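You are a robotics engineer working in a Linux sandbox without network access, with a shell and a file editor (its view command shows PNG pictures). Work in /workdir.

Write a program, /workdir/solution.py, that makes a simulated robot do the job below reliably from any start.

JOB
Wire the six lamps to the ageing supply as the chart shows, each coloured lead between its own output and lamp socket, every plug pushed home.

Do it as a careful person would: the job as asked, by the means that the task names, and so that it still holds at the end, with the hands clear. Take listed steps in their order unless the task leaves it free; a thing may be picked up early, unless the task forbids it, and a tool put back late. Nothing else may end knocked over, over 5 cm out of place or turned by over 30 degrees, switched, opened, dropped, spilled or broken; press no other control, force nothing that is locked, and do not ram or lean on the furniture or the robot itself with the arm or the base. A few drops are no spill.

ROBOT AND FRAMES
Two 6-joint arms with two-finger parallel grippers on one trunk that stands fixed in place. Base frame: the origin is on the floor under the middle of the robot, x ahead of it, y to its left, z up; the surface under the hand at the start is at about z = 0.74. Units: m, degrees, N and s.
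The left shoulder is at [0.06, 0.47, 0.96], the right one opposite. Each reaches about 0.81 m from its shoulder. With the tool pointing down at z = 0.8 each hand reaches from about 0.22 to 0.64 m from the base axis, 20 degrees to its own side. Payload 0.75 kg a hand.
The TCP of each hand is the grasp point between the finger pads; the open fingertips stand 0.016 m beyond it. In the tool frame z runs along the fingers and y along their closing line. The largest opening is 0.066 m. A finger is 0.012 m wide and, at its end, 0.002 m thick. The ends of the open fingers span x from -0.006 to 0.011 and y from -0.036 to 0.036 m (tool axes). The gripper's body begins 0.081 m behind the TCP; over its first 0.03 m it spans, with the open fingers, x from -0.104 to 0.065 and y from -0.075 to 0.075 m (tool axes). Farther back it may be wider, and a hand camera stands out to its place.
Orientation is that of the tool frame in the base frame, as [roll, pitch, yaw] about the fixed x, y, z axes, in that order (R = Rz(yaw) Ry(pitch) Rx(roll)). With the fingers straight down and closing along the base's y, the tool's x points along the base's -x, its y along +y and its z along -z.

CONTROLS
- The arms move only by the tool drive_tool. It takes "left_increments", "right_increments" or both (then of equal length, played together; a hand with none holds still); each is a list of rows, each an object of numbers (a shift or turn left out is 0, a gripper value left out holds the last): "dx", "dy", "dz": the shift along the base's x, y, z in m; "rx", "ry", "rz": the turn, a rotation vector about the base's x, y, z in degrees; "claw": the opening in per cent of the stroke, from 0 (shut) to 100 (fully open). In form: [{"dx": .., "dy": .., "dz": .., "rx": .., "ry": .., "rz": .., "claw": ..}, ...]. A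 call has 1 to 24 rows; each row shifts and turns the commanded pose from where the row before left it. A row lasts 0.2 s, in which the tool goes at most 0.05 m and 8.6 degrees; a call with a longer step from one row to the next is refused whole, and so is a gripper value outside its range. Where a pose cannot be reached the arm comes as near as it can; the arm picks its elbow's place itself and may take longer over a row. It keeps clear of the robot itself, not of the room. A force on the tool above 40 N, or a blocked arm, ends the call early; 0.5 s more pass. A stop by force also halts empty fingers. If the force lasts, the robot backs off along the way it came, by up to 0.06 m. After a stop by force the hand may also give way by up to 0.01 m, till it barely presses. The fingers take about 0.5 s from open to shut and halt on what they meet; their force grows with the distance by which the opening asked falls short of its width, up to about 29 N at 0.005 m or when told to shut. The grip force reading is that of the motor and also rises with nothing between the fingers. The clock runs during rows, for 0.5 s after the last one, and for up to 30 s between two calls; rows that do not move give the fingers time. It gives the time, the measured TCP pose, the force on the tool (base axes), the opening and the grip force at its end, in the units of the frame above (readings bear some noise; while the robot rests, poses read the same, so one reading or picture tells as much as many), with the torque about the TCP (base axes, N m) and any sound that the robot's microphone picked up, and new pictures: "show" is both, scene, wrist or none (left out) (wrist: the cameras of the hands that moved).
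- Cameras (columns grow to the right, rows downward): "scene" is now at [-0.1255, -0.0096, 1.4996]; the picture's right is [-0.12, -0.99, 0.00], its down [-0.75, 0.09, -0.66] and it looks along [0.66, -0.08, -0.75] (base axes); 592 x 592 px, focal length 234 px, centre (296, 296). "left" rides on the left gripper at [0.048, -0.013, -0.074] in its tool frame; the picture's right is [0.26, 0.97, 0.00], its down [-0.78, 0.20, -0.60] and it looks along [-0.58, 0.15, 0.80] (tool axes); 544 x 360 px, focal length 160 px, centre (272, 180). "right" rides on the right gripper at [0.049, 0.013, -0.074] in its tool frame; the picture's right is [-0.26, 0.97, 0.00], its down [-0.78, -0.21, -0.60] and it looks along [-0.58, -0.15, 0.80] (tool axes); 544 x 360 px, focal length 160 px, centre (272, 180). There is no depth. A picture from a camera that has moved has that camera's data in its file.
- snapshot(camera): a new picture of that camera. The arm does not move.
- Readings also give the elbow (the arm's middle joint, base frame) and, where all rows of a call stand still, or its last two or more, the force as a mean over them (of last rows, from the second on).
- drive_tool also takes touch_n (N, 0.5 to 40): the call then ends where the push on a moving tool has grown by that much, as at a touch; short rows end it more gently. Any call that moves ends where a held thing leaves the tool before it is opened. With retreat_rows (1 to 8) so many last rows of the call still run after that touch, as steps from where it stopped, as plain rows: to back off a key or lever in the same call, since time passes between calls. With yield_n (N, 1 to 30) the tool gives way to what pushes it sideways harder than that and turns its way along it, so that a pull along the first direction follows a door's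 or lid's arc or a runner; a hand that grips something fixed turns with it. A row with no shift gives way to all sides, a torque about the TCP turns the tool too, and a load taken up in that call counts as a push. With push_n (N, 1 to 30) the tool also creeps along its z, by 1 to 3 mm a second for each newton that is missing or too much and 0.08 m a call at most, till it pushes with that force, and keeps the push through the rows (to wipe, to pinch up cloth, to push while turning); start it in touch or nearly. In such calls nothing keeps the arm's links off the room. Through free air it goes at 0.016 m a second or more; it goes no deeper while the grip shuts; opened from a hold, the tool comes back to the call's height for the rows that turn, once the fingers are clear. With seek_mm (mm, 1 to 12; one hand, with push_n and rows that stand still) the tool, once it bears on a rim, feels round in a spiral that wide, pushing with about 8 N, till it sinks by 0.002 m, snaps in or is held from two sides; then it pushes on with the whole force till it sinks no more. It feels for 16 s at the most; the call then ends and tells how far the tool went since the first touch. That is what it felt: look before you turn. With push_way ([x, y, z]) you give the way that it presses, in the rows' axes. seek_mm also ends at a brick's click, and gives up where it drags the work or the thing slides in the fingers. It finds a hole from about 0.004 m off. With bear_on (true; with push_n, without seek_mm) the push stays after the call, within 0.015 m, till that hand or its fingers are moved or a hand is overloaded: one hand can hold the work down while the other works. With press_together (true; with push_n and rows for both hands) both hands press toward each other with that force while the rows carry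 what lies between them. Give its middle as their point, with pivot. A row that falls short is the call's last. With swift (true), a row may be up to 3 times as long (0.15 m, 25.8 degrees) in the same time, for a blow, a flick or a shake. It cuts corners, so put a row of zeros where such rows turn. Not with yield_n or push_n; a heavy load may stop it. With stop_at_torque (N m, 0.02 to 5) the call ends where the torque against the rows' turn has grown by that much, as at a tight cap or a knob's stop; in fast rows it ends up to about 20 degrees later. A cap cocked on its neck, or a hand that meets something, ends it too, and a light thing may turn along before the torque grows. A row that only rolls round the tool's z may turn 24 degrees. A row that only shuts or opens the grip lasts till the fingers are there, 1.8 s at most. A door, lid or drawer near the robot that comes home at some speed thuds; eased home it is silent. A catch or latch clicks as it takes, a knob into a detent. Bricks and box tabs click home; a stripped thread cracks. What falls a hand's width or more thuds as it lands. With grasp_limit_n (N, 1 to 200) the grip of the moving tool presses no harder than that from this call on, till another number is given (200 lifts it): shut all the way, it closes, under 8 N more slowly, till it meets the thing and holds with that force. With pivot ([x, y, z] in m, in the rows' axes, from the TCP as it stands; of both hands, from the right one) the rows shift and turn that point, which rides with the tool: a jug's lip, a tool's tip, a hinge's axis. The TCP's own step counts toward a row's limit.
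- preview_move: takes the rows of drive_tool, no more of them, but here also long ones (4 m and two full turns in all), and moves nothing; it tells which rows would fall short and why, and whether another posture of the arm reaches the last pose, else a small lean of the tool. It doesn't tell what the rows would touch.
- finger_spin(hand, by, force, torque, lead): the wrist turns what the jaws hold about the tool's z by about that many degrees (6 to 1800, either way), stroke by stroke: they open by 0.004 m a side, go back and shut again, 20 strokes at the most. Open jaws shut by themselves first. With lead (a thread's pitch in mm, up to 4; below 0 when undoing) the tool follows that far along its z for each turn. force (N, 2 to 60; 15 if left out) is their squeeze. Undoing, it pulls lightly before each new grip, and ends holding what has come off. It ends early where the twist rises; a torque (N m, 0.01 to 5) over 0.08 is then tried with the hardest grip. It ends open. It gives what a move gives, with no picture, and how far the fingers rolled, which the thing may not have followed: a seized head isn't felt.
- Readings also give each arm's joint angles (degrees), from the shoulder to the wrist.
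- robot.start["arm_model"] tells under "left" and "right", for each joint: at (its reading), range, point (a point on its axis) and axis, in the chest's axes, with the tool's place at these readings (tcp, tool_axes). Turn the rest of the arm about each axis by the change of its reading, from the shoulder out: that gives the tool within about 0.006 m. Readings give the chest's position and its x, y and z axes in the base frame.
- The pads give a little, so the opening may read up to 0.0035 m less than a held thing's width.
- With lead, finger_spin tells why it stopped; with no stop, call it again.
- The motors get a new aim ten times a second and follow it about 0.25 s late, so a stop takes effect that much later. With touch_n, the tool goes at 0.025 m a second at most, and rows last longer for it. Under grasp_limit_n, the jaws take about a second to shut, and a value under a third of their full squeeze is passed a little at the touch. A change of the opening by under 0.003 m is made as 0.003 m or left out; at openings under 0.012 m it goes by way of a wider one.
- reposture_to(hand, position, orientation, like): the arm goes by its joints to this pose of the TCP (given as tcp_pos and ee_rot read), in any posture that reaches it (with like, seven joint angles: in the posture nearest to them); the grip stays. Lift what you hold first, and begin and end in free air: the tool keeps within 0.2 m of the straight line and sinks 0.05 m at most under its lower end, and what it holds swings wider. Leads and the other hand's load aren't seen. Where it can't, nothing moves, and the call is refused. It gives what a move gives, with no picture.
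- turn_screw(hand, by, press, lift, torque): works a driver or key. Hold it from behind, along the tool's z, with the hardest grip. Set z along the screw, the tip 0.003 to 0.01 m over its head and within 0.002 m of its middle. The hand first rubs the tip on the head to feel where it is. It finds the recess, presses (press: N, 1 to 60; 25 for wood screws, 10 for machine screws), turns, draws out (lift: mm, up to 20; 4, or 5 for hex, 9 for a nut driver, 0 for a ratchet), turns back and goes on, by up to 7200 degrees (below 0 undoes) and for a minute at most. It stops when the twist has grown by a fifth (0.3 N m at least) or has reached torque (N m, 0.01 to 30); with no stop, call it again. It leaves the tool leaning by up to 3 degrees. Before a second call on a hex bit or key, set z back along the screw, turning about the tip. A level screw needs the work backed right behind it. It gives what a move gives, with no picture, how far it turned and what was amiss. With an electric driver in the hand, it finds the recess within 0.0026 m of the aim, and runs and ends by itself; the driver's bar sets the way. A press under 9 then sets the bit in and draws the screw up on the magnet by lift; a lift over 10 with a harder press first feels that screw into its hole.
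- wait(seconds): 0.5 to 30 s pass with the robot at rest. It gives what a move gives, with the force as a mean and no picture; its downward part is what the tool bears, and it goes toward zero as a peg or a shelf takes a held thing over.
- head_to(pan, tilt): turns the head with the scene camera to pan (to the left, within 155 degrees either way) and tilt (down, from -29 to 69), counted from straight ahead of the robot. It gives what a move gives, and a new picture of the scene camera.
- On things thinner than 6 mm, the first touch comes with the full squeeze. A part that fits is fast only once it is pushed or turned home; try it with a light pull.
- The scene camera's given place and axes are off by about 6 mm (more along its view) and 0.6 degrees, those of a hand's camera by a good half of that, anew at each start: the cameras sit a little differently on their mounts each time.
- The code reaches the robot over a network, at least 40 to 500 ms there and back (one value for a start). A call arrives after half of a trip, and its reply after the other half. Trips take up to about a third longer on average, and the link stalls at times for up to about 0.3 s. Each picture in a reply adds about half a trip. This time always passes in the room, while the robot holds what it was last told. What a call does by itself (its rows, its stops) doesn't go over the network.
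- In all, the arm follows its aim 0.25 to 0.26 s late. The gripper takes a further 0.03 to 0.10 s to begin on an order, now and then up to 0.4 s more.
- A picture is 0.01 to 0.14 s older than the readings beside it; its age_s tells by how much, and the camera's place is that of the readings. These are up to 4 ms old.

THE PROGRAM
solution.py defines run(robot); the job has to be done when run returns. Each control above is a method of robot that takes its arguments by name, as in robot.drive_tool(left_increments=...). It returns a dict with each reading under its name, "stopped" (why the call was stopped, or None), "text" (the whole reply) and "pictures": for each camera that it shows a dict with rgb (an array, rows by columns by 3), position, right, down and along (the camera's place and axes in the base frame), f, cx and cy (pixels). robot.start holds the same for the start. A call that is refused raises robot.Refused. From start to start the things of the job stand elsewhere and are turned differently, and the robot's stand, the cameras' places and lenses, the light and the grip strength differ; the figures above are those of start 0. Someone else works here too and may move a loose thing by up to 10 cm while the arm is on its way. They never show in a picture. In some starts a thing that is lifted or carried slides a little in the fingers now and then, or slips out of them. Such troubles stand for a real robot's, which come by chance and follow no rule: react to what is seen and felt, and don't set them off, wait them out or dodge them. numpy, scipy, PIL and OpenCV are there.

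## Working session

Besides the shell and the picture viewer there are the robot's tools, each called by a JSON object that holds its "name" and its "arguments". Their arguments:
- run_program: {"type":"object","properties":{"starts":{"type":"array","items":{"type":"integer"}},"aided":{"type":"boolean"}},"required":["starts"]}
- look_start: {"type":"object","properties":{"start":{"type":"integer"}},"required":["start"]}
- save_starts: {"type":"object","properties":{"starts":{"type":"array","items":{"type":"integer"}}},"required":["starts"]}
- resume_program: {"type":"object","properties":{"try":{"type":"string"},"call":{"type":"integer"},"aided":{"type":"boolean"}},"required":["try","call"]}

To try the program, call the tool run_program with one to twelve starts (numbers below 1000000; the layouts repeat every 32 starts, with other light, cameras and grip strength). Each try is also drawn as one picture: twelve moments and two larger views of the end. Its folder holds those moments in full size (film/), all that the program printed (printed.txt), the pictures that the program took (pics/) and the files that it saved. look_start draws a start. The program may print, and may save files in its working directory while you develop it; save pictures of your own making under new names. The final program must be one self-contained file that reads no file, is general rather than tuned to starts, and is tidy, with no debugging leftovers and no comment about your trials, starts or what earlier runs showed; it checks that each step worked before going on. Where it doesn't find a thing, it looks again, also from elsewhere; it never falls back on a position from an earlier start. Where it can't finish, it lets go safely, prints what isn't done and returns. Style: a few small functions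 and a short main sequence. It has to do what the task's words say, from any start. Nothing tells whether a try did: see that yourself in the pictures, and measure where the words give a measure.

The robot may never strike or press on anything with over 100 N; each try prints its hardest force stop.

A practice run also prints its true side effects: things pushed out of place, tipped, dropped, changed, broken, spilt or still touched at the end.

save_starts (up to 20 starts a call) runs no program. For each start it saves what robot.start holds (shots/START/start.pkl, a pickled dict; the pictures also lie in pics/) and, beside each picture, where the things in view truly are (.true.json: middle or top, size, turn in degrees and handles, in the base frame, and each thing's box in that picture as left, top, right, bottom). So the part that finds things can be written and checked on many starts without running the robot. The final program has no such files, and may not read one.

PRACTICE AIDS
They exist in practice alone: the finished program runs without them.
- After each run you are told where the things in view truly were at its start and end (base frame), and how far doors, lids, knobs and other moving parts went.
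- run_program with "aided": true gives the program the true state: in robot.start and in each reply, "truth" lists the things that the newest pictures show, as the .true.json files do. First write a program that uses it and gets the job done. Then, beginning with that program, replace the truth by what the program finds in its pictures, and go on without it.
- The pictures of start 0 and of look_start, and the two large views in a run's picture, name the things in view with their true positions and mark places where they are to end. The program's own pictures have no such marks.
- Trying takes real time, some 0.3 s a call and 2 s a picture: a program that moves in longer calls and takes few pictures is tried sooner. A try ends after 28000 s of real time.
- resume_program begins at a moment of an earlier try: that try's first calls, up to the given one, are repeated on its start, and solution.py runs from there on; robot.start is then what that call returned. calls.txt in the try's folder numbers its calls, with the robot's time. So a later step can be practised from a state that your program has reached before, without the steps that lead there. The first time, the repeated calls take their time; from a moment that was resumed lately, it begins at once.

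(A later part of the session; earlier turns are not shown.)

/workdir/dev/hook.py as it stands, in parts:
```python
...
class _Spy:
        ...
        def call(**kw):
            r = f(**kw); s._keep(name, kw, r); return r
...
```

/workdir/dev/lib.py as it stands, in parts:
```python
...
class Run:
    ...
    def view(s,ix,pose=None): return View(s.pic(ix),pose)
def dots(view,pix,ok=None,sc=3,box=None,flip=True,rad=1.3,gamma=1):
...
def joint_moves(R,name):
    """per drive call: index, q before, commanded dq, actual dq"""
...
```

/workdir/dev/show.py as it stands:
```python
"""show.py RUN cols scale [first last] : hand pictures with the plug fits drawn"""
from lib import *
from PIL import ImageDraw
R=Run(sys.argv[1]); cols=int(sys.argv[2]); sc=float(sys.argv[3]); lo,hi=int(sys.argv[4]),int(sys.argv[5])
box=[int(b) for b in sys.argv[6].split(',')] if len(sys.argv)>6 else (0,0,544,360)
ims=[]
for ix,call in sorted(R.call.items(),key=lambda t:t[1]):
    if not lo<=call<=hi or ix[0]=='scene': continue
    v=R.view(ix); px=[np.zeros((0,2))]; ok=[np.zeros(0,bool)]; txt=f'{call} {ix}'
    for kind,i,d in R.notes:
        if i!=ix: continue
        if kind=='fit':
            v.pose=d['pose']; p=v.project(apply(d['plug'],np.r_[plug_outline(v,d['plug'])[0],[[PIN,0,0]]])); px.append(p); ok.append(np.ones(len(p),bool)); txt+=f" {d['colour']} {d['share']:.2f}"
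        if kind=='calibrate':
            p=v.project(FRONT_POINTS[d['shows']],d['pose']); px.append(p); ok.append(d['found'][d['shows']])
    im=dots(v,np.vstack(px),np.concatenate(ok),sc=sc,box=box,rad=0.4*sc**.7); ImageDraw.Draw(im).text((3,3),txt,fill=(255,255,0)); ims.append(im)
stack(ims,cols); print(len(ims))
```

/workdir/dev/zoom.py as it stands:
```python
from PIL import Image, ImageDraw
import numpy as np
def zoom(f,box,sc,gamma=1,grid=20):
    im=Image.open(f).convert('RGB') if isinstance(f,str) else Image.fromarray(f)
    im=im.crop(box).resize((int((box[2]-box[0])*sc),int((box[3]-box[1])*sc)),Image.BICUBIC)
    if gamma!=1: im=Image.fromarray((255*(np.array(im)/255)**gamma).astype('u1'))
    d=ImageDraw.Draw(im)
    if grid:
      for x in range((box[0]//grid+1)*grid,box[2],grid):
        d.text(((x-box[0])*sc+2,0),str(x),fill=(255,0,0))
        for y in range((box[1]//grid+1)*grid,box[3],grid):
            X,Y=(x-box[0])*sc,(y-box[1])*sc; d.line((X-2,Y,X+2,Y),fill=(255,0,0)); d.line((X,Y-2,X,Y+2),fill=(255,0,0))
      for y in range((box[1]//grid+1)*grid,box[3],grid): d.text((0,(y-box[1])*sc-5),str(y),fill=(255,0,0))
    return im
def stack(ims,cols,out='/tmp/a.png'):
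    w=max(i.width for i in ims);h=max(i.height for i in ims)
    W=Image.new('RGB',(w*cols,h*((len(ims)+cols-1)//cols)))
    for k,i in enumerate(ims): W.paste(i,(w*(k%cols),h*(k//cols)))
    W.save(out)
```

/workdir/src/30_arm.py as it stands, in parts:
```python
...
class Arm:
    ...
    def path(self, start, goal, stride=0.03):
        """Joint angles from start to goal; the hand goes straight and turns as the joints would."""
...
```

{"name": "run_program", "arguments": {"starts": [1], "aided": true}}

```text
start 1: the program ran to its end; ended at 1011 s after 818 calls; force stops 0; side effects: none; picture: runs/013_start1/film.png
truly, at the start (base frame, m): red lead middle [0.327, 0.009, 0.743]; red plug middle [0.278, 0.138, 0.746], turned -99.0 degrees; red plug middle [0.327, 0.147, 0.746], turned -53.0 degrees; yellow lead middle [0.388, 0.156, 0.743]; yellow plug middle [0.363, 0.293, 0.746], turned -123.0 degrees; yellow plug middle [0.413, 0.293, 0.746], turned -101.0 degrees; green lead middle [0.369, -0.155, 0.746]; green plug middle [0.385, -0.278, 0.746], turned -121.0 degrees; green plug middle [0.435, -0.281, 0.746], turned 174.0 degrees; blue lead middle [0.277, 0.208, 0.743]; blue plug middle [0.235, 0.34, 0.746], turned -40.0 degrees; blue plug middle [0.284, 0.346, 0.746], turned -125.0 degrees; white lead middle [0.379, -0.218, 0.743]; white plug middle [0.347, -0.353, 0.746], turned -108.0 degrees; white plug middle [0.397, -0.355, 0.746], turned -76.0 degrees; orange lead middle [0.442, 0.028, 0.744]
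truly, at the end (base frame, m): red lead middle [0.355, 0.205, 0.759]; red plug middle [0.481, 0.32, 0.78], turned 88.0 degrees; red plug middle [0.48, 0.125, 0.78], turned 44.0 degrees; yellow lead middle [0.384, 0.241, 0.757]; yellow plug middle [0.481, 0.414, 0.78], turned 90.0 degrees; yellow plug middle [0.481, 0.075, 0.78], turned -70.0 degrees; green lead middle [0.376, -0.11, 0.763]; green plug middle [0.481, -0.226, 0.78], turned 95.0 degrees; blue lead middle [0.364, 0.101, 0.755]; blue plug middle [0.481, 0.226, 0.78], turned -66.0 degrees; blue plug middle [0.481, -0.025, 0.78], turned -83.0 degrees; white lead middle [0.36, -0.163, 0.747]; white plug middle [0.347, -0.352, 0.746], turned 58.0 degrees; white plug middle [0.42, -0.078, 0.751], turned 69.0 degrees; orange lead middle [0.403, -0.174, 0.772]; orange plug middle [0.481, -0.125, 0.78], turned 136.0 degrees
white lead, socket 5: the white plug has slid in the fingers
white lead, socket 5: the fingers hold 17 mm
white lead, socket 5: the fingers hold 17 mm
white lead, socket 5: the fingers hold 17 mm
white lead, socket 5: the fingers hold 17 mm
white lead, socket 5: the fingers hold 17 mm
white lead, socket 5: the fingers hold 17 mm
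white lead, socket 5: the fingers hold 17 mm
white lead, socket F: the fingers hold 17 mm
white lead, socket F: the fingers hold 17 mm
white lead, socket F: the fingers hold 17 mm
white lead, socket F: the fingers hold 17 mm
white lead, socket F: the fingers hold 17 mm
white lead, socket F: the fingers hold 17 mm
white lead, socket F: the fingers hold 17 mm
white lead, socket F: the fingers hold 17 mm
red lead, socket B: the red plug has slid in the fingers
orange lead, socket 6: the orange plug has moved
orange lead, socket 6: the orange plug has moved
orange lead, socket 6: the orange plug has moved
orange lead, socket 6: the orange plug has moved
orange lead, socket 6: the orange plug has moved
plugged {'2': 'yellow', 'A': 'yellow', '1': 'red', 'B': 'red', '6': 'orange', 'E': 'orange', '4': 'blue', 'C': 'blue', '3': 'green', 'D': 'green'}
```

```bash
cd /workdir; wc runs/013*/dev.txt; head -120 runs/013*/dev.txt | cut -c1-150
```

```text
  736  8698 47728 runs/013_start1/dev.txt
[3] station [495.   5. 740.]
[5] mount True
[6] cal left 2 448 445 True [-4.55  1.51 -1.36] [-1.21 -0.22 -2.25]
[8] cal left 3 382 372 True [ 0.16 -0.19  0.74] [-0.24  0.06 -0.11]
[10] cal left 4 351 338 True [-0.73 -0.29  0.24] [-0.41  0.03  0.04]
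[12] cal left 5 148 144 True [-0.49 -0.09 -0.13] [ 0.11 -0.   -0.07]
[15] mount True
[16] cal right 2 468 465 True [-2.03 15.24 -0.86] [ 0.68 -1.67  1.87]
[18] cal right 3 382 374 True [-0.93  0.04 -0.55] [-0.02 -0.03 -0.17]
[20] cal right 4 369 335 True [ 1.66 -0.05  0.26] [-0.12 -0.19 -0.  ]
[22] cal right 5 161 149 True [0.52 0.02 0.64] [-0.01 -0.08 -0.03]
[22] ===== yellow 2 0
[24] found yellow 1.05[-128  301   90] 0.98[-78 303  90] 0.43[-104  302   30] 0.41[-128  221  -90]
[24] pick left (0, 25, -10) True [-78.  303.    6.5   0.    0.   90. ]
[27] cal left 6 47 36 True [ 0.27 -0.95 -0.13] [-0.21  0.18 -0.06]
[27] sight 0.93[-77.  301.    6.1   0.1   0.2  90.2] 0.64[-128.1  278.9    6.9  -15.5   16.2  -89.5]
[29] cal left 7 23 19 False [-0.22 -0.12 -0.23] [ 0.04  0.06 -0.02]
[29] sight 0.93[-76.8 300.9   5.9  -1.1   0.1  90.1]
[31] settle [ 0.97 -0.2   0.34 -0.18  0.12  0.12]
[32] closed [ 0.97 -0.2   0.34] 0.012 [-0.5  0.1  6.4]
[34] cal left 8 51 45 True [-0.28 -0.24  0.14] [0.07 0.11 0.02]
[34] held [ 1.8 -0.  -2.1  0.  -0.9  0.2] 0.9 at [-77.8 300.1  52.4  -6.4  -8.6  89.9]
[36] cal left 9 217 206 True [-0.24 -0.33 -0.01] [ 0.04 -0.02 -0.06]
[36] held [ 1.9 -0.4 -1.7  1.4 -4.2 -0.3] 0.76 at [-69.8  77.6  62.5   1.   -1.5   0.1]
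[38] cal left 10 187 162 True [0.22 0.02 0.14] [-0.08 -0.02  0.09]
[38] held [ 1.9 -0.3 -1.4  0.5 -5.4 -0.1] 0.89 at [-36.2  77.1  37.5  -0.6  -1.3   0.6]
[39] near [-26.6  -1.9  -0.5  -0.1   0.2  -0.4]
[40] near [-18.   -0.5  -0.9  -0.2   0.1  -0.3]
[41] near [-13.6   1.2   0.5   0.5  -0.1  -0. ]
[42] near [-10.6  -1.2  -0.3  -0.4  -0.2   0.1]
[43] push 3 [-9.1 -1.   0.2  0.2  0.1 -0.4] [-12.1   8.9   1.7]
[44] push 3 [-8.6 -1.   0.2  0.2  0.2 -0.3] [-12.7   9.6   1.9]
[45] push 6 [-7.7 -1.2  0.1  0.4  0.1 -0.4] [-15.   10.2   2.7]
[46] push 9 [-6.  -1.4  0.1  0.5 -0.1 -0.7] [-17.8   9.1   2.7]
[47] push 9 [-5.5 -1.5  0.1  0.6 -0.1 -0.7] [-21.7  11.3   2.4]
[48] push 12 [-4.8 -1.6  0.   0.6 -0.1 -0.8] [-21.2   6.6   1.1]
[49] push 15 [-0.8 -1.   1.2  0.8 -0.6 -1.5] [-18.6   2.3  -1. ]
[50] push 15 [-0.5 -1.5  1.   0.9 -0.4 -1.2] [-27.7   8.9   1.6]
[52] cal left 11 201 183 True [-0.31  0.2  -0.  ] [-0.02  0.01  0.01]
[52] held [ 2.1  0.  -1.6  0.1 -6.4  0.2] 0.78 at [-0.9 74.8 38.9  0.4 -1.3 -0.5]
[55] cal left 12 248 230 True [0.17 0.08 0.05] [0.05 0.02 0.02]
[55] seated 2 [-0.2  0.1 -0.  -1.  -0.  -0.5] 0.9
[55] ===== yellow A 0
[57] found yellow 1.02[-124  279   90] 0.52[-24  82  30] 0.40[-148  273  165] 0.40[ -78   46 -142]
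[57] pick left (0, 25, 0) True [-124.   279.     6.5    0.     0.    90. ]
[60] cal left 13 41 33 True [ 0.1  -0.41 -0.02] [ 0.01  0.03 -0.06]
[60] sight 0.95[-125.2  276.5    6.1   -0.2    0.7   94.4]
[62] cal left 14 36 24 False [-0.15 -0.1  -0.08] [ 0.03  0.02 -0.01]
[62] sight 0.91[-125.4  277.4    5.5    0.4   -0.2   94.5]
[64] settle [ 0.13 -0.46  0.66  0.17  0.02 -0.33]
[65] closed [ 0.13 -0.46  0.66] 0.0119 [ 1.8 -2.4  6.3]
[67] cal left 15 57 51 True [ 0.13 -0.28  0.27] [ 0.04  0.02 -0.03]
[67] held [ 0.5 -0.1 -1.   0.  -0.3 -0.5] 0.77 at [-125.8  277.5   52.2    0.7    0.2   93.9]
[69] cal left 16 85 68 True [-0.62  0.34 -0.15] [ 0.07 -0.   -0.03]
[69] held [-0.2 -0.4 -0.6  0.2  0.4 -0.5] 0.75 at [-70.3 412.4  68.    9.7   2.3  -0.1]
[71] cal left 17 46 44 True [-0.23  0.17 -0.11] [-0.    0.    0.01]
[71] held [-0.4 -0.5 -0.4  0.2 -0.1 -0.6] 0.77 at [-37.9 414.4  35.7   9.8  -0.2   0.1]
[72] near [-23.5  -0.2  -0.   -0.1  -0.1  -0.1]
[73] near [-18.4   1.4  -0.6   0.3   0.1   0.3]
[74] near [-14.4  -1.6   0.2  -0.3   0.   -0.4]
[75] near [-11.1   0.7   0.5   0.2   0.2  -0.1]
[76] push 3 [-10.4   0.9   0.2   0.2   0.1   0.2] [-16.1   2.1   7.3]
[77] push 6 [-10.1   0.6  -0.2   0.    0.1   0.6] [-21.4   0.4  11.5]
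[78] push 9 [-10.    0.7  -0.6   0.2   0.2   0.3] [-24.4   0.3  10.1]
[81] cal left 18 42 40 True [-0.06  0.07  0.05] [-0.01 -0.01  0.02]
[81] held [-0.6 -0.3 -1.9  0.4  0.7 -0.1] 0.76 at [-43.9 417.7  38.1  10.3   0.5   1.1]
[83] cal left 19 51 45 True [-0.07 -0.02 -0.  ] [ 0.02 -0.   -0.01]
[83] held [-0.6 -0.3 -2.   0.5  1.   0. ] 0.79 at [-36.4 412.3  36.9   9.8   0.1  -0.3]
[84] near [-24.1   1.   -0.6   0.3   0.1   0.3]
[85] near [-18.   -2.1  -1.1   0.1  -0.   -0.1]
[86] near [-14.    0.8   0.2  -0.1   0.2  -0.2]
[87] near [-11.1   0.9  -0.1  -0.1   0.1   0.2]
[88] push 3 [-9.3 -0.5  0.7  0.3 -0.2 -0.3] [-9.3  1.7  4.3]
[89] push 3 [-8.7 -0.7  0.8  0.2 -0.2 -0.2] [-12.    1.7   3.2]
[90] push 6 [-6.5 -0.4  0.7  0.4  0.  -0.4] [-14.    0.9   4.8]
[91] push 6 [-5.7 -0.7  0.6  0.3 -0.  -0.3] [-18.7   1.9   5.7]
[92] push 9 [-5.  -0.7  0.6  0.3 -0.1 -0.3] [-20.9   1.4   7.7]
[93] push 12 [-1.3 -0.6  0.7  0.6 -0.3 -0.8] [-18.3   1.2   2.5]
[94] push 12 [-0.9 -0.6  0.4  0.3  0.  -0.5] [-28.9   2.8   9.5]
[95] push 15 [-0.6 -0.7  0.6  0.4 -0.1 -0.3] [-28.7   0.9  10.1]
[97] cal left 20 76 53 True [-0.21 -0.18  0.18] [-0.05  0.01  0.  ]
[97] held [-1.4 -0.2 -1.5 -0.3  0.8  0.2] 0.8 at [ -2.  413.6  39.5   9.7  -0.4  -0.3]
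[100] cal left 21 94 81 True [-0.08  0.2  -0.02] [ 0.    0.03 -0.  ]
[100] seated A [-0.4 -0.4  0.1  5.4 -0.5 -0.2] 0.92
[100] ===== white 5 0
[102] found white 1.25[ -92 -361  -90] 1.14[-140 -365  -90] 0.58[-138 -218  -82] 0.57[ -95 -297   97]
[102] pick right (0, 25, 0) True [ -92.  -361.     6.5    0.     0.   -90. ]
[105] cal right 6 58 37 True [0.41 0.18 0.7 ] [ 0.07 -0.06 -0.03]
[105] sight 0.95[ -94.  -363.     7.5   -0.2   -2.5  -92.7] 0.65[-145.6 -338.3    3.4   27.8   14.3   82.4]
[107] cal right 7 31 18 False [-0.07 -0.02  0.02] [ 0.03  0.01 -0.01]
[107] sight 0.91[ -93.9 -362.6    7.2   -0.1    1.3  -93. ]
[109] settle [-0.22  0.57  0.69  0.04 -0.07 -0.  ]
[110] closed [-0.22  0.57  0.69] 0.0119 [-7.2 -4.8  2.6]
[112] cal right 8 69 42 True [ 0.23  0.2  -0.11] [0.06 0.07 0.06]
[112] held [ 1.1 -0.5 -0.6 -2.   8.6 -0. ] 0.72 at [ -94.7 -363.8   52.7    5.1    8.5  -92.9]
[114] cal right 9 259 228 True [-0.1   0.1   0.14] [-0.03 -0.01 -0.01]
[114] held [ 4.2  0.5  5.  -1.2 -9.7 -0.2] 0.79 at [-67.7 -77.6  66.    0.9 -17.2  -0.3]
[116] cal right 10 206 186 True [-0.24  0.29  0.02] [0.04 0.03 0.12]
[116] held [ 4.   0.8  5.  -0.6 -7.6  0.2] 0.75 at [-36.7 -73.2  37.3   0.5   2.4   0.4]
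[117] near [-25.    2.3   0.5   0.3   0.1  -0.2]
[118] near [-18.6  -1.3  -1.4  -0.1   0.3   0.1]
[119] near [-14.5  -0.8  -0.7  -0.5  -0.1   0.3]
[120] near [-14.    1.6  -0.8   0.    0.4  -0.3]
[121] push 3 [-12.5   1.5  -0.8  -0.    0.3   0.2] [-13.4  -7.7   2.2]
[122] push 3 [-12.4   1.6  -1.   -0.    0.3   0.2] [-17.4 -12.5   4.7]
[123] push 6 [-12.    1.8  -0.9  -0.    0.2  -0. ] [-15.7  -5.8   4.2]
[124] push 9 [-11.7   2.4  -0.8   0.    0.1   0.1] [-17.9  -4.5   3.2]
[127] cal right 11 195 181 True [-0.12 -0.13 -0.1 ] [-0.04 -0.02 -0.06]
[127] held [  5.5   0.1   6.5  -0.6 -27.3   0.2] 0.74 at [-37.3 -77.6  37.    0.1 -20.3  -0.4]
[127] TROUBLE the white plug has slid in the fingers
[130] ===== white 5 1
[132] found white 1.27[-140 -361  -90] 1.25[-68 -59  22] 0.84[ -52 -125  -22] 0.66[-140 -191   90]
[132] pick right (0, 25, 0) True [-68.  -59.    6.5   0.    0.   22.5]
[135] cal right 12 195 194 True [-0.06 -0.14  0.16] [-0.   -0.07 -0.1 ]
[135] sight 0.76[-69.1 -59.    9.4  17.    9.1  20.1]
[137] cal right 13 184 183 True [-0.31  0.28 -0.15] [ 0.   -0.05  0.04]
[137] sight 0.89[-70.5 -59.7   9.6  40.3  14.6  17.1]
[139] settle [ 0.93  1.32  0.81  0.29  0.02 -0.05]
[140] settle [ 2.13 -0.16  0.86  0.23 -0.56 -0.23]
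[141] settle [-0.47 -0.22 -0.32 -0.05  0.14  0.41]
```

```bash
cd /workdir && grep -n -E "=====|TROUBLE" runs/013*/dev.txt | awk -F'[][]' '{printf "%s%s; ", $2,$3}' | cut -c1-2500; cd dev; python3 show.py 13 4 3 105 138 200,100,360,220
```

```text
22 ===== yellow 2 0; 55 ===== yellow A 0; 100 ===== white 5 0; 127 TROUBLE the white plug has slid in the fingers; 130 ===== white 5 1; 142 TROUBLE the fingers hold 17 mm; 144 ===== white 5 2; 154 TROUBLE the fingers hold 17 mm; 156 ===== white 5 3; 168 TROUBLE the fingers hold 17 mm; 170 ===== white 5 4; 181 TROUBLE the fingers hold 17 mm; 183 ===== white 5 5; 192 TROUBLE the fingers hold 17 mm; 194 ===== white 5 6; 206 TROUBLE the fingers hold 17 mm; 208 ===== white 5 7; 218 TROUBLE the fingers hold 17 mm; 220 ===== white F 0; 230 TROUBLE the fingers hold 17 mm; 232 ===== white F 1; 243 TROUBLE the fingers hold 17 mm; 245 ===== white F 2; 255 TROUBLE the fingers hold 17 mm; 257 ===== white F 3; 269 TROUBLE the fingers hold 17 mm; 271 ===== white F 4; 283 TROUBLE the fingers hold 17 mm; 285 ===== white F 5; 295 TROUBLE the fingers hold 17 mm; 297 ===== white F 6; 309 TROUBLE the fingers hold 17 mm; 311 ===== white F 7; 321 TROUBLE the fingers hold 17 mm; 323 ===== red 1 0; 356 ===== red B 0; 496 TROUBLE the red plug has slid in the fingers; 499 ===== red B 1; 544 ===== orange 6 0; 551 TROUBLE the orange plug has moved; 553 ===== orange 6 1; 560 TROUBLE the orange plug has moved; 562 ===== orange 6 2; 569 TROUBLE the orange plug has moved; 571 ===== orange 6 3; 578 TROUBLE the orange plug has moved; 580 ===== orange 6 4; 587 TROUBLE the orange plug has moved; 589 ===== orange 6 5; 606 ===== orange 6 6; 642 ===== orange E 0; 676 ===== blue 4 0; 708 ===== blue C 0; 748 ===== green 3 0; 783 ===== green D 0; 
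8
```

View /tmp/a.png

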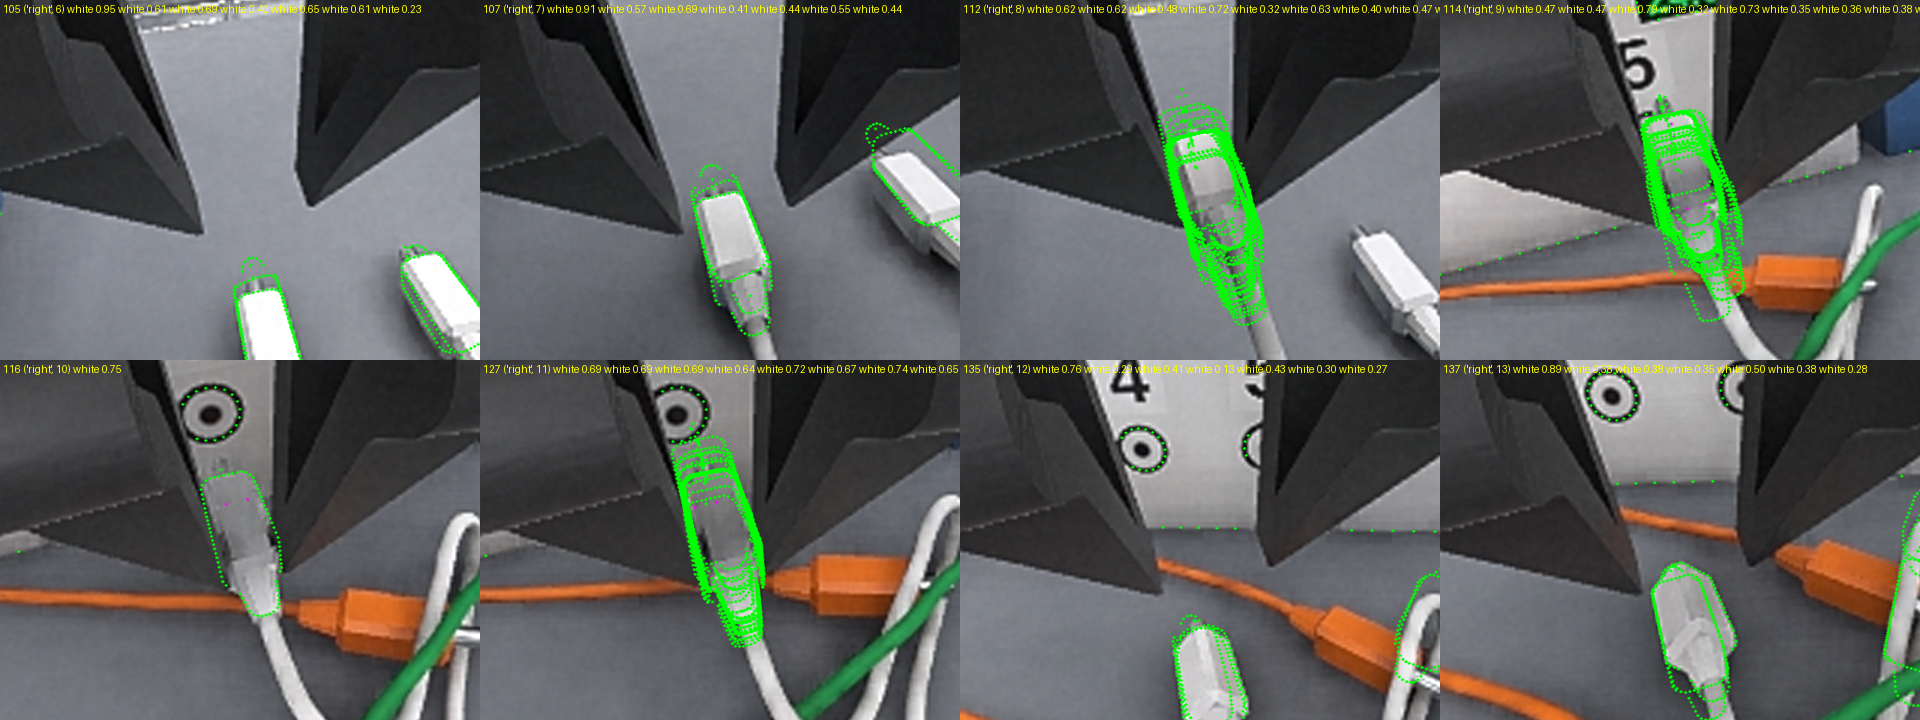

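```bash
cd /workdir && awk -F'[][]' '$2>=356 && $2<=440' runs/013*/dev.txt | grep -v -E " cal |near" | cut -c1-110 | head -50; awk -F'[][]' '$2>=544 && $2<=553' runs/013*/dev.txt | cut -c1-200;  grep -E "seated" runs/013*/dev.txt; cd dev; python3 - <<'E'
from lib import *
R=Run(13); ims=[]
inv={c:ix for ix,c in R.call.items()}
for c in (112,114,116,127,370,372,383,385,549,551):
    c=min(inv,key=lambda k:abs(k-c) if inv[k][0]!='scene' else 99)
    v=R.view(inv[c]); im=dots(v,np.zeros((0,2)),sc=4,box=(225,115,320,205) if c<500 else (225,65,320,155),gamma=.8)
    from PIL import ImageDraw; ImageDraw.Draw(im).text((3,3),str(c),fill=(255,255,0)); ims.append(im)
stack(ims,5)
E
```

```text
[356] seated 1 [-1.5 -0.2  0.2  0.8 -0.7  0.3] 0.95
[356] ===== red B 0
[358] found red 1.00[-214  152   82] 0.59[ -70  113 -157] 0.55[-85  96  67] 0.43[-177  -39  -60]
[358] pick left (0, 25, 0) True [-214.3  152.9    6.5    0.     0.    82.5]
[361] sight 0.94[-214.1  154.5    5.8   -0.8   -2.    85. ]
[363] sight 0.94[-214.4  155.     5.2    1.4   -0.3   85.3]
[365] settle [-0.56  0.12  0.25  0.11  0.51 -0.35]
[366] closed [-0.56  0.12  0.25] 0.012 [-0.7  2.6  3.4]
[368] held [-0.  -0.3 -0.6  1.3  0.2 -0.4] 0.92 at [-216.1  154.8   51.9    1.5    0.9   85.4]
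[370] held [ 0.1 -0.4 -0.5  1.   0.4 -0.2] 0.85 at [-70.2 319.5  67.7  -0.    2.2  -0.1]
[372] held [ 0.2 -0.3 -0.4  0.2 -0.7 -0.1] 0.87 at [-39.  320.2  37.3  -1.6  -0.9   0.4]
[377] push 3 [-10.4  -0.7   0.5   0.3  -0.1  -0.4] [-8.8  1.8  3.7]
[378] push 6 [-8.  -0.6  0.6  0.4 -0.1 -0.3] [-10.1   1.6   2.4]
[379] push 6 [-7.1 -0.6  0.4  0.5 -0.2 -0.4] [-16.8   3.1   4.7]
[380] push 9 [-6.  -0.8  0.3  0.3 -0.  -0.6] [-20.5   2.7   5.3]
[381] push 9 [-5.6 -0.8  0.2  0.3  0.1 -0.5] [-23.    3.6   6.9]
[382] push 12 [-3.  -1.   0.7  0.3 -0.4 -1. ] [-15.5  -0.1   2.1]
[383] push 12 [-1.8 -0.9  0.5  0.1 -0.3 -0.6] [-23.4   3.4   3.9]
[384] push 12 [-1.6 -1.   0.4  0.3 -0.1 -0.6] [-28.9   4.4   8. ]
[385] push 15 [-1.4 -1.2  0.3  0.3 -0.  -0.4] [-33.1   4.7  11.1]
[387] held [-0.8 -0.3  0.6  0.1 -1.6  0.5] 0.84 at [ -3.  319.8  39.8   0.5  -1.    0.4]
[388] push 3 [-2.9 -0.4  1.7 -0.1 -0.1 -0.1] [-18.1   4.4   9.3]
[389] push 6 [-2.7 -0.6  1.5  0.   0.2  0. ] [-24.    4.   12.3]
[390] push 9 [-2.6 -0.8  1.4  0.2  0.2 -0. ] [-26.    4.7  11.5]
[391] push 12 [-2.8 -0.8  1.5  0.3  0.2 -0.1] [-29.3   3.9  13.1]
[393] held [-1.  -0.3  0.9 -0.2 -2.2  0.5] 0.71 at [ -3.2 319.8  40.1   0.   -0.4  -0.1]
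[394] push 3 [-3.  -0.5  2.  -0.1 -0.1  0.1] [-18.1   5.1   9.2]
[395] push 6 [-2.9 -0.7  1.9  0.1  0.   0.1] [-18.6   3.8  11.3]
[396] push 9 [-2.9 -0.7  1.8  0.3 -0.   0. ] [-23.5   3.5  11.4]
[397] push 12 [-2.9 -0.8  1.8  0.3  0.  -0.2] [-24.4   2.3  11.9]
[398] push 15 [-2.8 -0.9  1.7  0.4  0.  -0.2] [-33.1   3.6  11.3]
[400] held [-0.6 -0.2  0.8 -0.4 -3.4  0.5] 0.76 at [ -2.8 319.9  39.9   0.1  -1.3  -0.3]
[402] held [ 0.8 -0.2  0.2 -0.  -5.9 -0.2] 0.8 at [-43.1 322.8  36.4   0.3  -2.6  -0.9]
[404] held [ 0.3 -0.3  0.3  0.3 -3.7  0. ] 0.78 at [-36.  318.7  39.1   0.6   2.1   0.2]
[409] push 3 [-8.7 -0.3  0.8  0.1 -0.   0. ] [-14.3   3.1   5.4]
[410] push 3 [-8.4 -0.4  0.8  0.1  0.2  0. ] [-18.    4.6   8.7]
[411] push 6 [-6.6 -0.4  0.6  0.3  0.1 -0.1] [-16.4   4.6   8.4]
[412] push 6 [-6.2 -0.5  0.6  0.3  0.2 -0.1] [-20.4   4.1   7.7]
[413] push 9 [-1.9 -0.2  0.9  0.2 -0.2 -0.4] [-16.1   2.1   4.3]
[414] push 9 [-1.3 -0.4  0.7  0.2  0.1 -0.3] [-26.8   5.4  10.6]
[415] push 12 [-1.1 -0.6  0.6  0.3  0.3 -0.3] [-32.    5.5  14.1]
[417] held [-0.5 -0.5  1.2  0.5 -4.7 -0.2] 0.71 at [ -2.3 319.8  39.7   0.7  -0.7  -0.4]
[418] push 3 [-2.2 -0.5  1.4  0.4  0.3 -0.3] [-21.6   6.9  11.7]
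[419] push 6 [-2.1 -0.6  1.3  0.3  0.4 -0.4] [-23.9   5.4  12.9]
[420] push 9 [-2.  -0.7  1.   0.3  0.3 -0.2] [-24.4   4.3  15. ]
[421] push 12 [-1.9 -0.8  0.8  0.4  0.3 -0.2] [-27.6   3.8  14.2]
[422] push 15 [-1.8 -0.8  0.7  0.6  0.2 -0.4] [-32.8   5.3  12.7]
[424] held [-1.1 -0.7  1.7  1.2 -5.3 -0.4] 0.71 at [ -2.5 319.6  39.6   1.4  -0.4  -0.6]
[425] push 3 [-2.4 -0.6  1.2  0.4  0.2 -0.4] [-20.1   6.1  12.9]
[426] push 6 [-2.3 -0.7  1.1  0.3  0.3 -0.6] [-23.    3.9  14.9]
[544] cal left 61 141 123 True [ 0.06  0.12 -0.19] [-0.    0.04 -0.02]
[544] seated B [-0.3  0.   0.1 -2.5 -0.2  0. ] 0.94
[544] ===== orange 6 0
[546] found orange 0.93[-141  -90 -127] 0.90[ -68 -115 -120] 0.55[-157  262 -135] 0.52[-112  309   45]
[546] pick right (180, 25, 0) False [ -68.5 -115.3    6.5   -0.    -0.  -120. ]
[549] cal right 42 124 117 True [ 0.18 -0.22 -0.14] [ 0.02  0.03 -0.05]
[549] sight 0.77[-143.3  -93.4    6.7   -1.1    2.6 -129.6] 0.61[ -69.2 -113.8    6.1   -5.2   -0.5 -121. ]
[551] cal right 43 95 95 True [ 0.05 -0.1  -0.05] [-0.01  0.01 -0.01]
[551] sight 0.79[-143.4  -93.3    6.3   -0.4    1.9 -129.8]
[551] TROUBLE the orange plug has moved
[553] ===== orange 6 1
[55] seated 2 [-0.2  0.1 -0.  -1.  -0.  -0.5] 0.9
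[100] seated A [-0.4 -0.4  0.1  5.4 -0.5 -0.2] 0.92
[356] seated 1 [-1.5 -0.2  0.2  0.8 -0.7  0.3] 0.95
[544] seated B [-0.3  0.   0.1 -2.5 -0.2  0. ] 0.94
[642] seated 6 [-0.7 -0.   0.1  0.1 -0.7 -0.3] 0.94
[676] seated E [-0.2 -0.1  0.1  2.3 -0.3 -0.1] 0.95
[708] seated 4 [-0.8  0.2  0.1 -5.1 -0.7 -0.3] 0.94
[748] seated C [-0.3 -0.2  0.4  2.9  0.3  0.3] 0.93
[783] seated 3 [-0.2 -0.2 -0.   5.   0.1  0.3] 0.94
[816] seated D [ 0.3 -0.   0.   1.6 -0.  -0.3] 0.72
```

View /tmp/a.png

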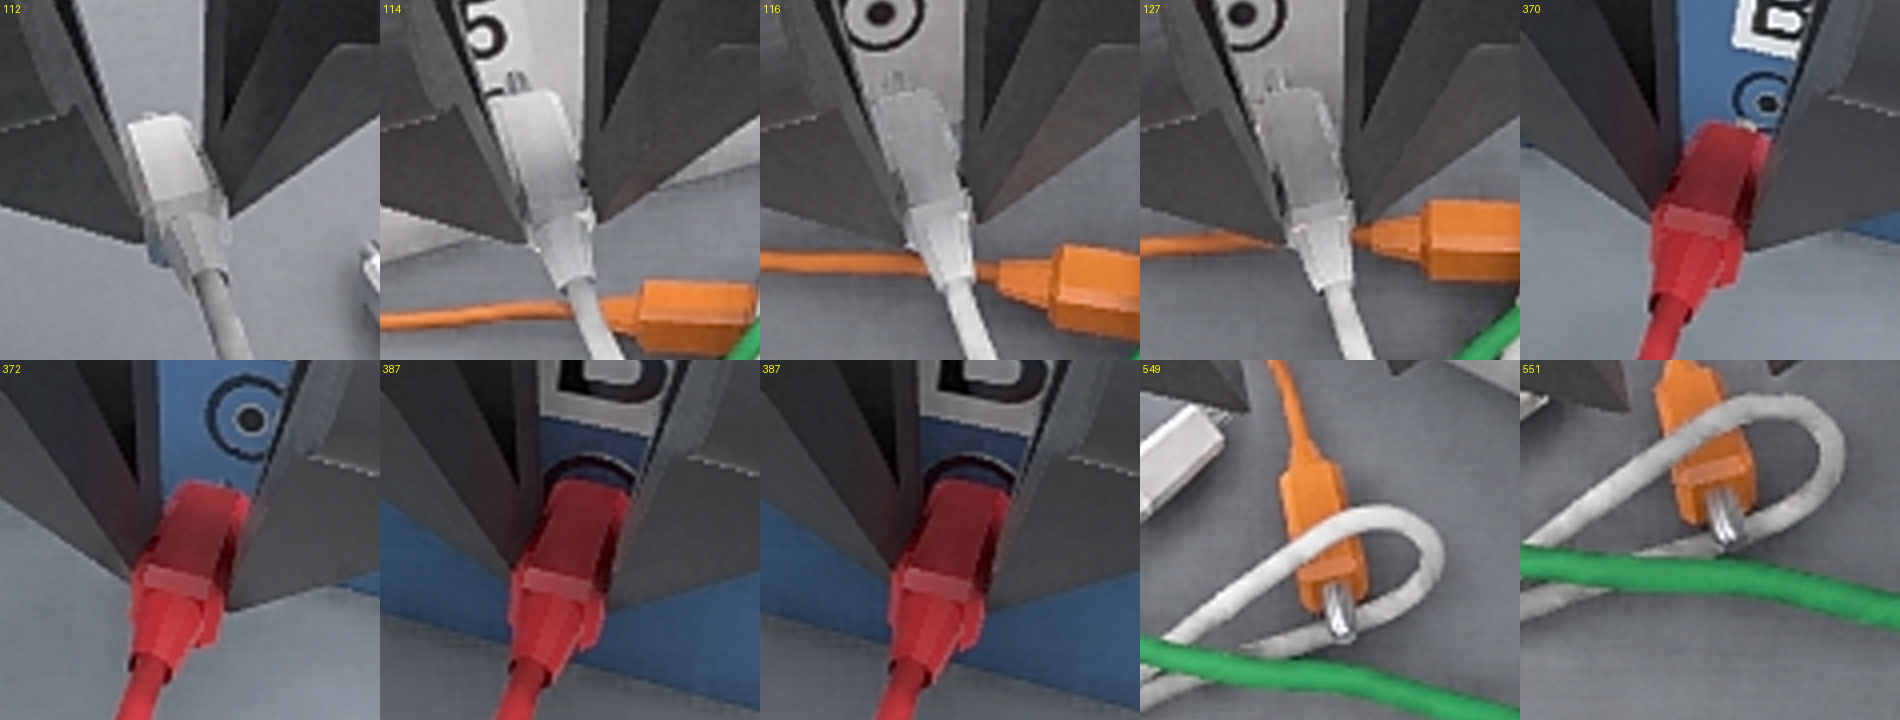

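```bash
cd /workdir/dev && cat > t14.py <<'E'
from lib import *
np.set_printoptions(precision=2,suppress=True,linewidth=200)
for n in sys.argv[1:]:
  R=Run(n)
  F=[d for k,i,d in R.notes if k=='follow']
  for name in ('left','right'):
    print(n,name)
    D=[[np.degrees(x) for x in d[1:6]]+[d[6]] for d in F if d[0]==name and np.abs(d[3]-d[1]).max()<np.radians(3.5)]
    for j in range(6):
        A=np.array([(d[2][j]-d[0][j],d[1][j],d[3][j],d[4][j]-d[0][j]) for d in D]) # want, lag0, lag1, got
        s=np.sign(A[:,0]); e=(A[:,3]-A[:,0])*s; big=np.abs(A[:,0])>0.05
        rev=big&(A[:,1]*s<-0.8*np.abs(A[:,2])); same=big&(A[:,1]*s>0.8*np.abs(A[:,2]))
        idle=np.abs(A[:,0])<0.02
        q=lambda x: np.percentile(x,[10,50,90]) if len(x) else None
        print(' j',j,'rev',rev.sum(),q(e[rev]),'same',same.sum(),q(e[same]),'idle',idle.sum(),q(A[idle,3]))
E
python3 t14.py 13; python3 - <<'E'
import sys; sys.path.insert(0,'/workdir/dev')
from lib import *
R=Run(13)
F=[d for k,i,d in R.notes if k=='follow' and d[0]=='left']
k=0
for d in F:
    if np.abs(d[3]-d[1]).max()<np.radians(3.5):
        k+=1
        if 3<k<22: print('want',np.degrees(d[3]-d[1]),'err',np.degrees(d[5]-d[3]),d[6])
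print([t for t in R.log[38][2]['truth'] if 'plug' in t['name']][:2])
E
```

```text
13 left
 j 0 rev 8 [-0.23 -0.12 -0.04] same 43 [-0.19 -0.02  0.17] idle 2 [-0.12 -0.01  0.09]
 j 1 rev 1 [0.13 0.13 0.13] same 55 [-0.15  0.01  0.21] idle 0 None
 j 2 rev 13 [-0.12  0.17  0.25] same 43 [-0.22  0.01  0.34] idle 0 None
 j 3 rev 19 [-0.28  0.15  0.39] same 34 [-0.46  0.01  0.63] idle 2 [-0.31 -0.22 -0.12]
 j 4 rev 17 [-0.33 -0.01  0.61] same 39 [-0.29  0.08  0.45] idle 0 None
 j 5 rev 9 [-0.46 -0.16  0.42] same 42 [-0.42  0.    0.71] idle 6 [0.   0.11 0.25]
13 right
 j 0 rev 14 [-0.12 -0.07  0.05] same 45 [-0.13 -0.    0.15] idle 5 [-0.1  -0.01  0.02]
 j 1 rev 6 [-0.21 -0.11  0.03] same 58 [-0.15  0.01  0.17] idle 5 [0.04 0.09 0.17]
 j 2 rev 32 [-0.2   0.    0.21] same 33 [-0.24  0.12  0.57] idle 6 [-0.13 -0.05  0.06]
 j 3 rev 28 [-0.16  0.21  0.87] same 33 [-0.22  0.21  0.55] idle 9 [-0.33 -0.02  0.37]
 j 4 rev 26 [-0.16  0.13  0.47] same 38 [-0.21  0.12  0.52] idle 9 [-0.26 -0.07  0.46]
 j 5 rev 22 [-0.06  0.37  1.14] same 37 [-0.36  0.03  0.64] idle 14 [-0.55  0.07  0.41]
want [-0.25  0.43 -1.   -0.12  0.64 -0.11] err [ 0.02  0.03 -0.15 -0.35  0.46  0.06] 2
want [-0.28  0.33 -0.57  0.51 -0.19 -0.49] err [ 0.01 -0.01  0.17 -0.05 -0.58  0.35] 1
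want [-0.22  2.3  -0.16 -0.5  -2.16  0.38] err [ 0.02  0.19 -0.21 -0.21  0.06  0.04] 3
want [ 0.    0.08  0.19  0.17 -0.3   0.  ] err [-0.15 -0.01  0.13  0.16 -0.22  0.2 ] 1
want [-0.2   0.64 -1.3   1.62  0.5  -1.8 ] err [ 0.03  0.07  0.01 -0.52  0.37  0.69] 2
want [-0.21  0.37 -0.89  1.47 -0.19 -1.86] err [ 0.01 -0.09  0.1   0.61 -0.37 -0.76] 2
want [-0.15  0.42 -0.75  0.09  0.51 -0.11] err [-0.01 -0.07 -0.13  0.64  0.36 -0.84] 1
want [-0.26  0.73 -1.21  0.12 -0.78 -1.29] err [ 0.07  0.13  0.18 -0.83 -0.64  0.69] 1
want [-0.33  0.54 -1.2   1.75 -0.17 -2.29] err [ 0.34  0.32 -0.1  -0.71  0.07  0.91] 2
want [-0.52  0.13 -0.77  1.77  0.09 -2.18] err [-0.25 -0.1  -0.07  1.22 -0.09 -1.52] 2
want [ 0.12  0.44 -0.58 -0.44  0.21  0.57] err [-0.13 -0.04  0.01  0.25  0.01 -0.16] 1
want [ 0.08  1.85 -0.04 -0.27 -1.75  0.27] err [-0.11  0.01 -0.09 -0.17 -0.06  0.22] 3
want [ 0.11  0.23  0.07  0.15 -0.16  0.  ] err [-0.1  -0.13  0.08  0.07 -0.19  0.1 ] 1
want [-0.64  1.86 -2.97 -0.13  1.47 -1.54] err [ 0.23 -0.06  0.36 -0.61 -0.4   0.11] 3
want [-0.76  0.7  -1.62  1.03  0.77 -1.09] err [ 0.24  0.2  -0.47  0.17  0.85  0.19] 2
want [-0.59  0.23 -0.38  0.11 -0.59 -0.84] err [-0.07 -0.17  0.22  0.14 -0.71  0.13] 2
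want [-0.18  0.5  -0.87  0.07  0.91 -0.62] err [-0.07  0.23 -0.26  0.3   0.48 -0.59] 1
want [-0.02  2.07 -0.23 -0.23 -1.42  0.54] err [-0.06  0.12 -0.21  0.04  0.13 -0.35] 3
[{'name': 'red plug', 'centre': [0.278, 0.138, 0.746], 'size': [0.013, 0.013, 0.038], 'yaw': 99.0, 'tilt': 90, 'foot_top_z': [0.74, 0.753]}, {'name': 'red plug', 'centre': [0.325, 0.145, 0.746], 'size': [0.013, 0.013, 0.038], 'yaw': 175.0, 'tilt': 90, 'foot_top_z': [0.74, 0.753]}]
```

```bash
cd /workdir/dev && cat > t15.py <<'E'
from lib import *
np.set_printoptions(precision=2,suppress=True,linewidth=200)
R=Run(13)
for name in ('left','right'):
    M=joint_moves(R,name)
    still=np.array([m[3] for m in M if np.abs(m[2]).max()<1e-6])
    print(name,'still',len(still),np.abs(still).mean(0),np.abs(still).max(0))
F=[d for k,i,d in R.notes if k=='follow']
for name in ('left','right'):
    D=[d for d in F if d[0]==name]
    E=[]
    for a,b in zip(D,D[1:]):
        if np.abs(a[5]-b[1]).max()<1e-4 and all(np.abs(d[3]-d[1]).max()<np.radians(4) for d in (a,b)):
            ok=(np.sign(a[3]-a[1])==np.sign(b[3]-b[1]))&(np.abs(b[3]-b[1])>np.radians(.05))&(np.abs(a[3]-a[1])>np.radians(.05))
            E.append((np.degrees(a[5]-a[3]),np.degrees(b[5]-b[3]),ok))
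    E=np.array(E)
    for j in range(6):
        k=E[:,2,j]>0; x,y=E[k,0,j],E[k,1,j]
        print(name,j,k.sum(),'sd %.2f slope %.2f'%(y.std(),np.polyfit(x,y,1)[0]))
M=joint_moves(R,'left')
for m in M:
    if 38<=m[0]<=43 or 71<=m[0]<=76 or 83<=m[0]<=88: print(m[0],m[4],'cmd',m[2],'act',m[3])
print(R.log[40][2]['text'][:900])
E
python3 t15.py
```

```text
left still 21 [0.02 0.06 0.09 0.16 0.08 0.18] [0.09 0.31 0.4  1.17 0.39 1.04]
right still 73 [0.02 0.06 0.1  0.16 0.09 0.18] [0.27 0.21 0.36 0.71 0.45 0.91]
left 0 32 sd 0.13 slope -0.17
left 1 41 sd 0.14 slope -0.22
left 2 33 sd 0.23 slope -0.34
left 3 26 sd 0.53 slope -0.32
left 4 26 sd 0.31 slope -0.44
left 5 31 sd 0.59 slope -0.44
right 0 28 sd 0.12 slope 0.17
right 1 36 sd 0.13 slope -0.05
right 2 20 sd 0.33 slope -0.20
right 3 15 sd 0.40 slope -0.25
right 4 22 sd 0.35 slope -0.50
right 5 17 sd 0.42 slope -0.40
39 4 cmd [-1.24  2.03 -4.57  2.45  3.46 -4.26] act [-1.    1.98 -4.44  2.72  2.82 -4.52]
40 3 cmd [-0.75  0.76 -1.53  0.05  0.6  -0.6 ] act [-0.84  0.81 -1.49  0.37  0.31 -1.05]
41 2 cmd [-0.25  0.43 -0.99 -0.63  0.63 -0.12] act [-0.23  0.46 -1.15 -0.47  1.1  -0.05]
42 1 cmd [-0.28  0.33 -0.56  1.03 -0.76 -0.48] act [-0.27  0.32 -0.4   0.46 -0.78 -0.14]
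43 3 cmd [-1.33  0.24 -0.92 -0.5   1.19 -0.7 ] act [-0.13  0.42 -1.06  0.33  1.13 -1.18]
72 4 cmd [-0.62  1.17 -3.15  5.48  1.63 -6.46] act [-0.7   1.18 -3.15  4.92  0.83 -6.07]
73 2 cmd [-0.2   0.65 -1.3   1.63  0.49 -1.81] act [-0.17  0.71 -1.29  1.1   0.87 -1.11]
74 2 cmd [-0.22  0.38 -0.89  1.47 -0.77 -1.86] act [-0.21  0.29 -0.79  2.08 -0.56 -2.62]
75 1 cmd [-0.15  0.43 -0.75  0.09  1.06 -0.12] act [-0.16  0.35 -0.88  0.73  0.87 -0.95]
76 2 cmd [-0.22  0.19 -0.58 -0.53 -0.44  0.32] act [ 0.03  0.14 -0.08 -0.66  0.03  0.94]
84 4 cmd [-0.76  1.15 -2.49  2.77  1.16 -3.49] act [-0.71  1.25 -2.59  2.69  1.01 -3.2 ]
85 2 cmd [-0.34  0.55 -1.2   1.75 -0.74 -2.29] act [ 0.01  0.86 -1.29  1.04 -0.1  -1.38]
86 2 cmd [-0.53  0.13 -0.77  1.74  0.64 -2.16] act [-0.78  0.02 -0.84  2.99  0.01 -3.7 ]
87 1 cmd [ 0.34  0.44 -0.58 -0.99  0.21  1.09] act [-0.02  0.4  -0.57 -0.19  0.22  0.41]
88 2 cmd [-0.32  0.16 -0.72  0.48 -0.09 -0.94] act [ 0.24  0.16 -0.3  -0.51  0.16  0.08]
clock: 61.4
left_tcp_pos: [0.4576, 0.0821, 0.7928]
left_ee_rot: [178.9, 18.3, -179.1]
left_contact_force: [-8.3, 9.5, 1.9]
left_wrist_torque: [-0.23, -0.17, -0.1]
left_grip_width: 0.0119
left_finger_force: 28.2
left_joint angles: [49.5, 45.1, 0.0, 74.3, -19.0, 51.1, 61.4]
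left_elbow: [0.2251, 0.2759, 1.1299]
right_tcp_pos: [0.3586, -0.4971, 1.0085]
right_ee_rot: [175.2, -0.1, -179.5]
right_contact_force: [1.7, 0.0, -1.4]
right_wrist_torque: [-0.03, 0.0, 0.01]
right_grip_width: 0.0659
right_finger_force: 0.0
right_joint angles: [-8.3, -9.8, 0.0, 110.9, 4.8, 79.7, -9.8]
right_elbow: [0.068, -0.471, 1.266]
left joints allow a turn about the tool's z of: [230.0, -110.0]
chest position: [0.0001, 0.0001, 0.96]
chest axes: [[1.0, 0.0, 0.0], [0.0, 1.0, 0.0], [0.0, 0.0, 1.0]]
head pan, tilt: [0.0, 49.9]
```

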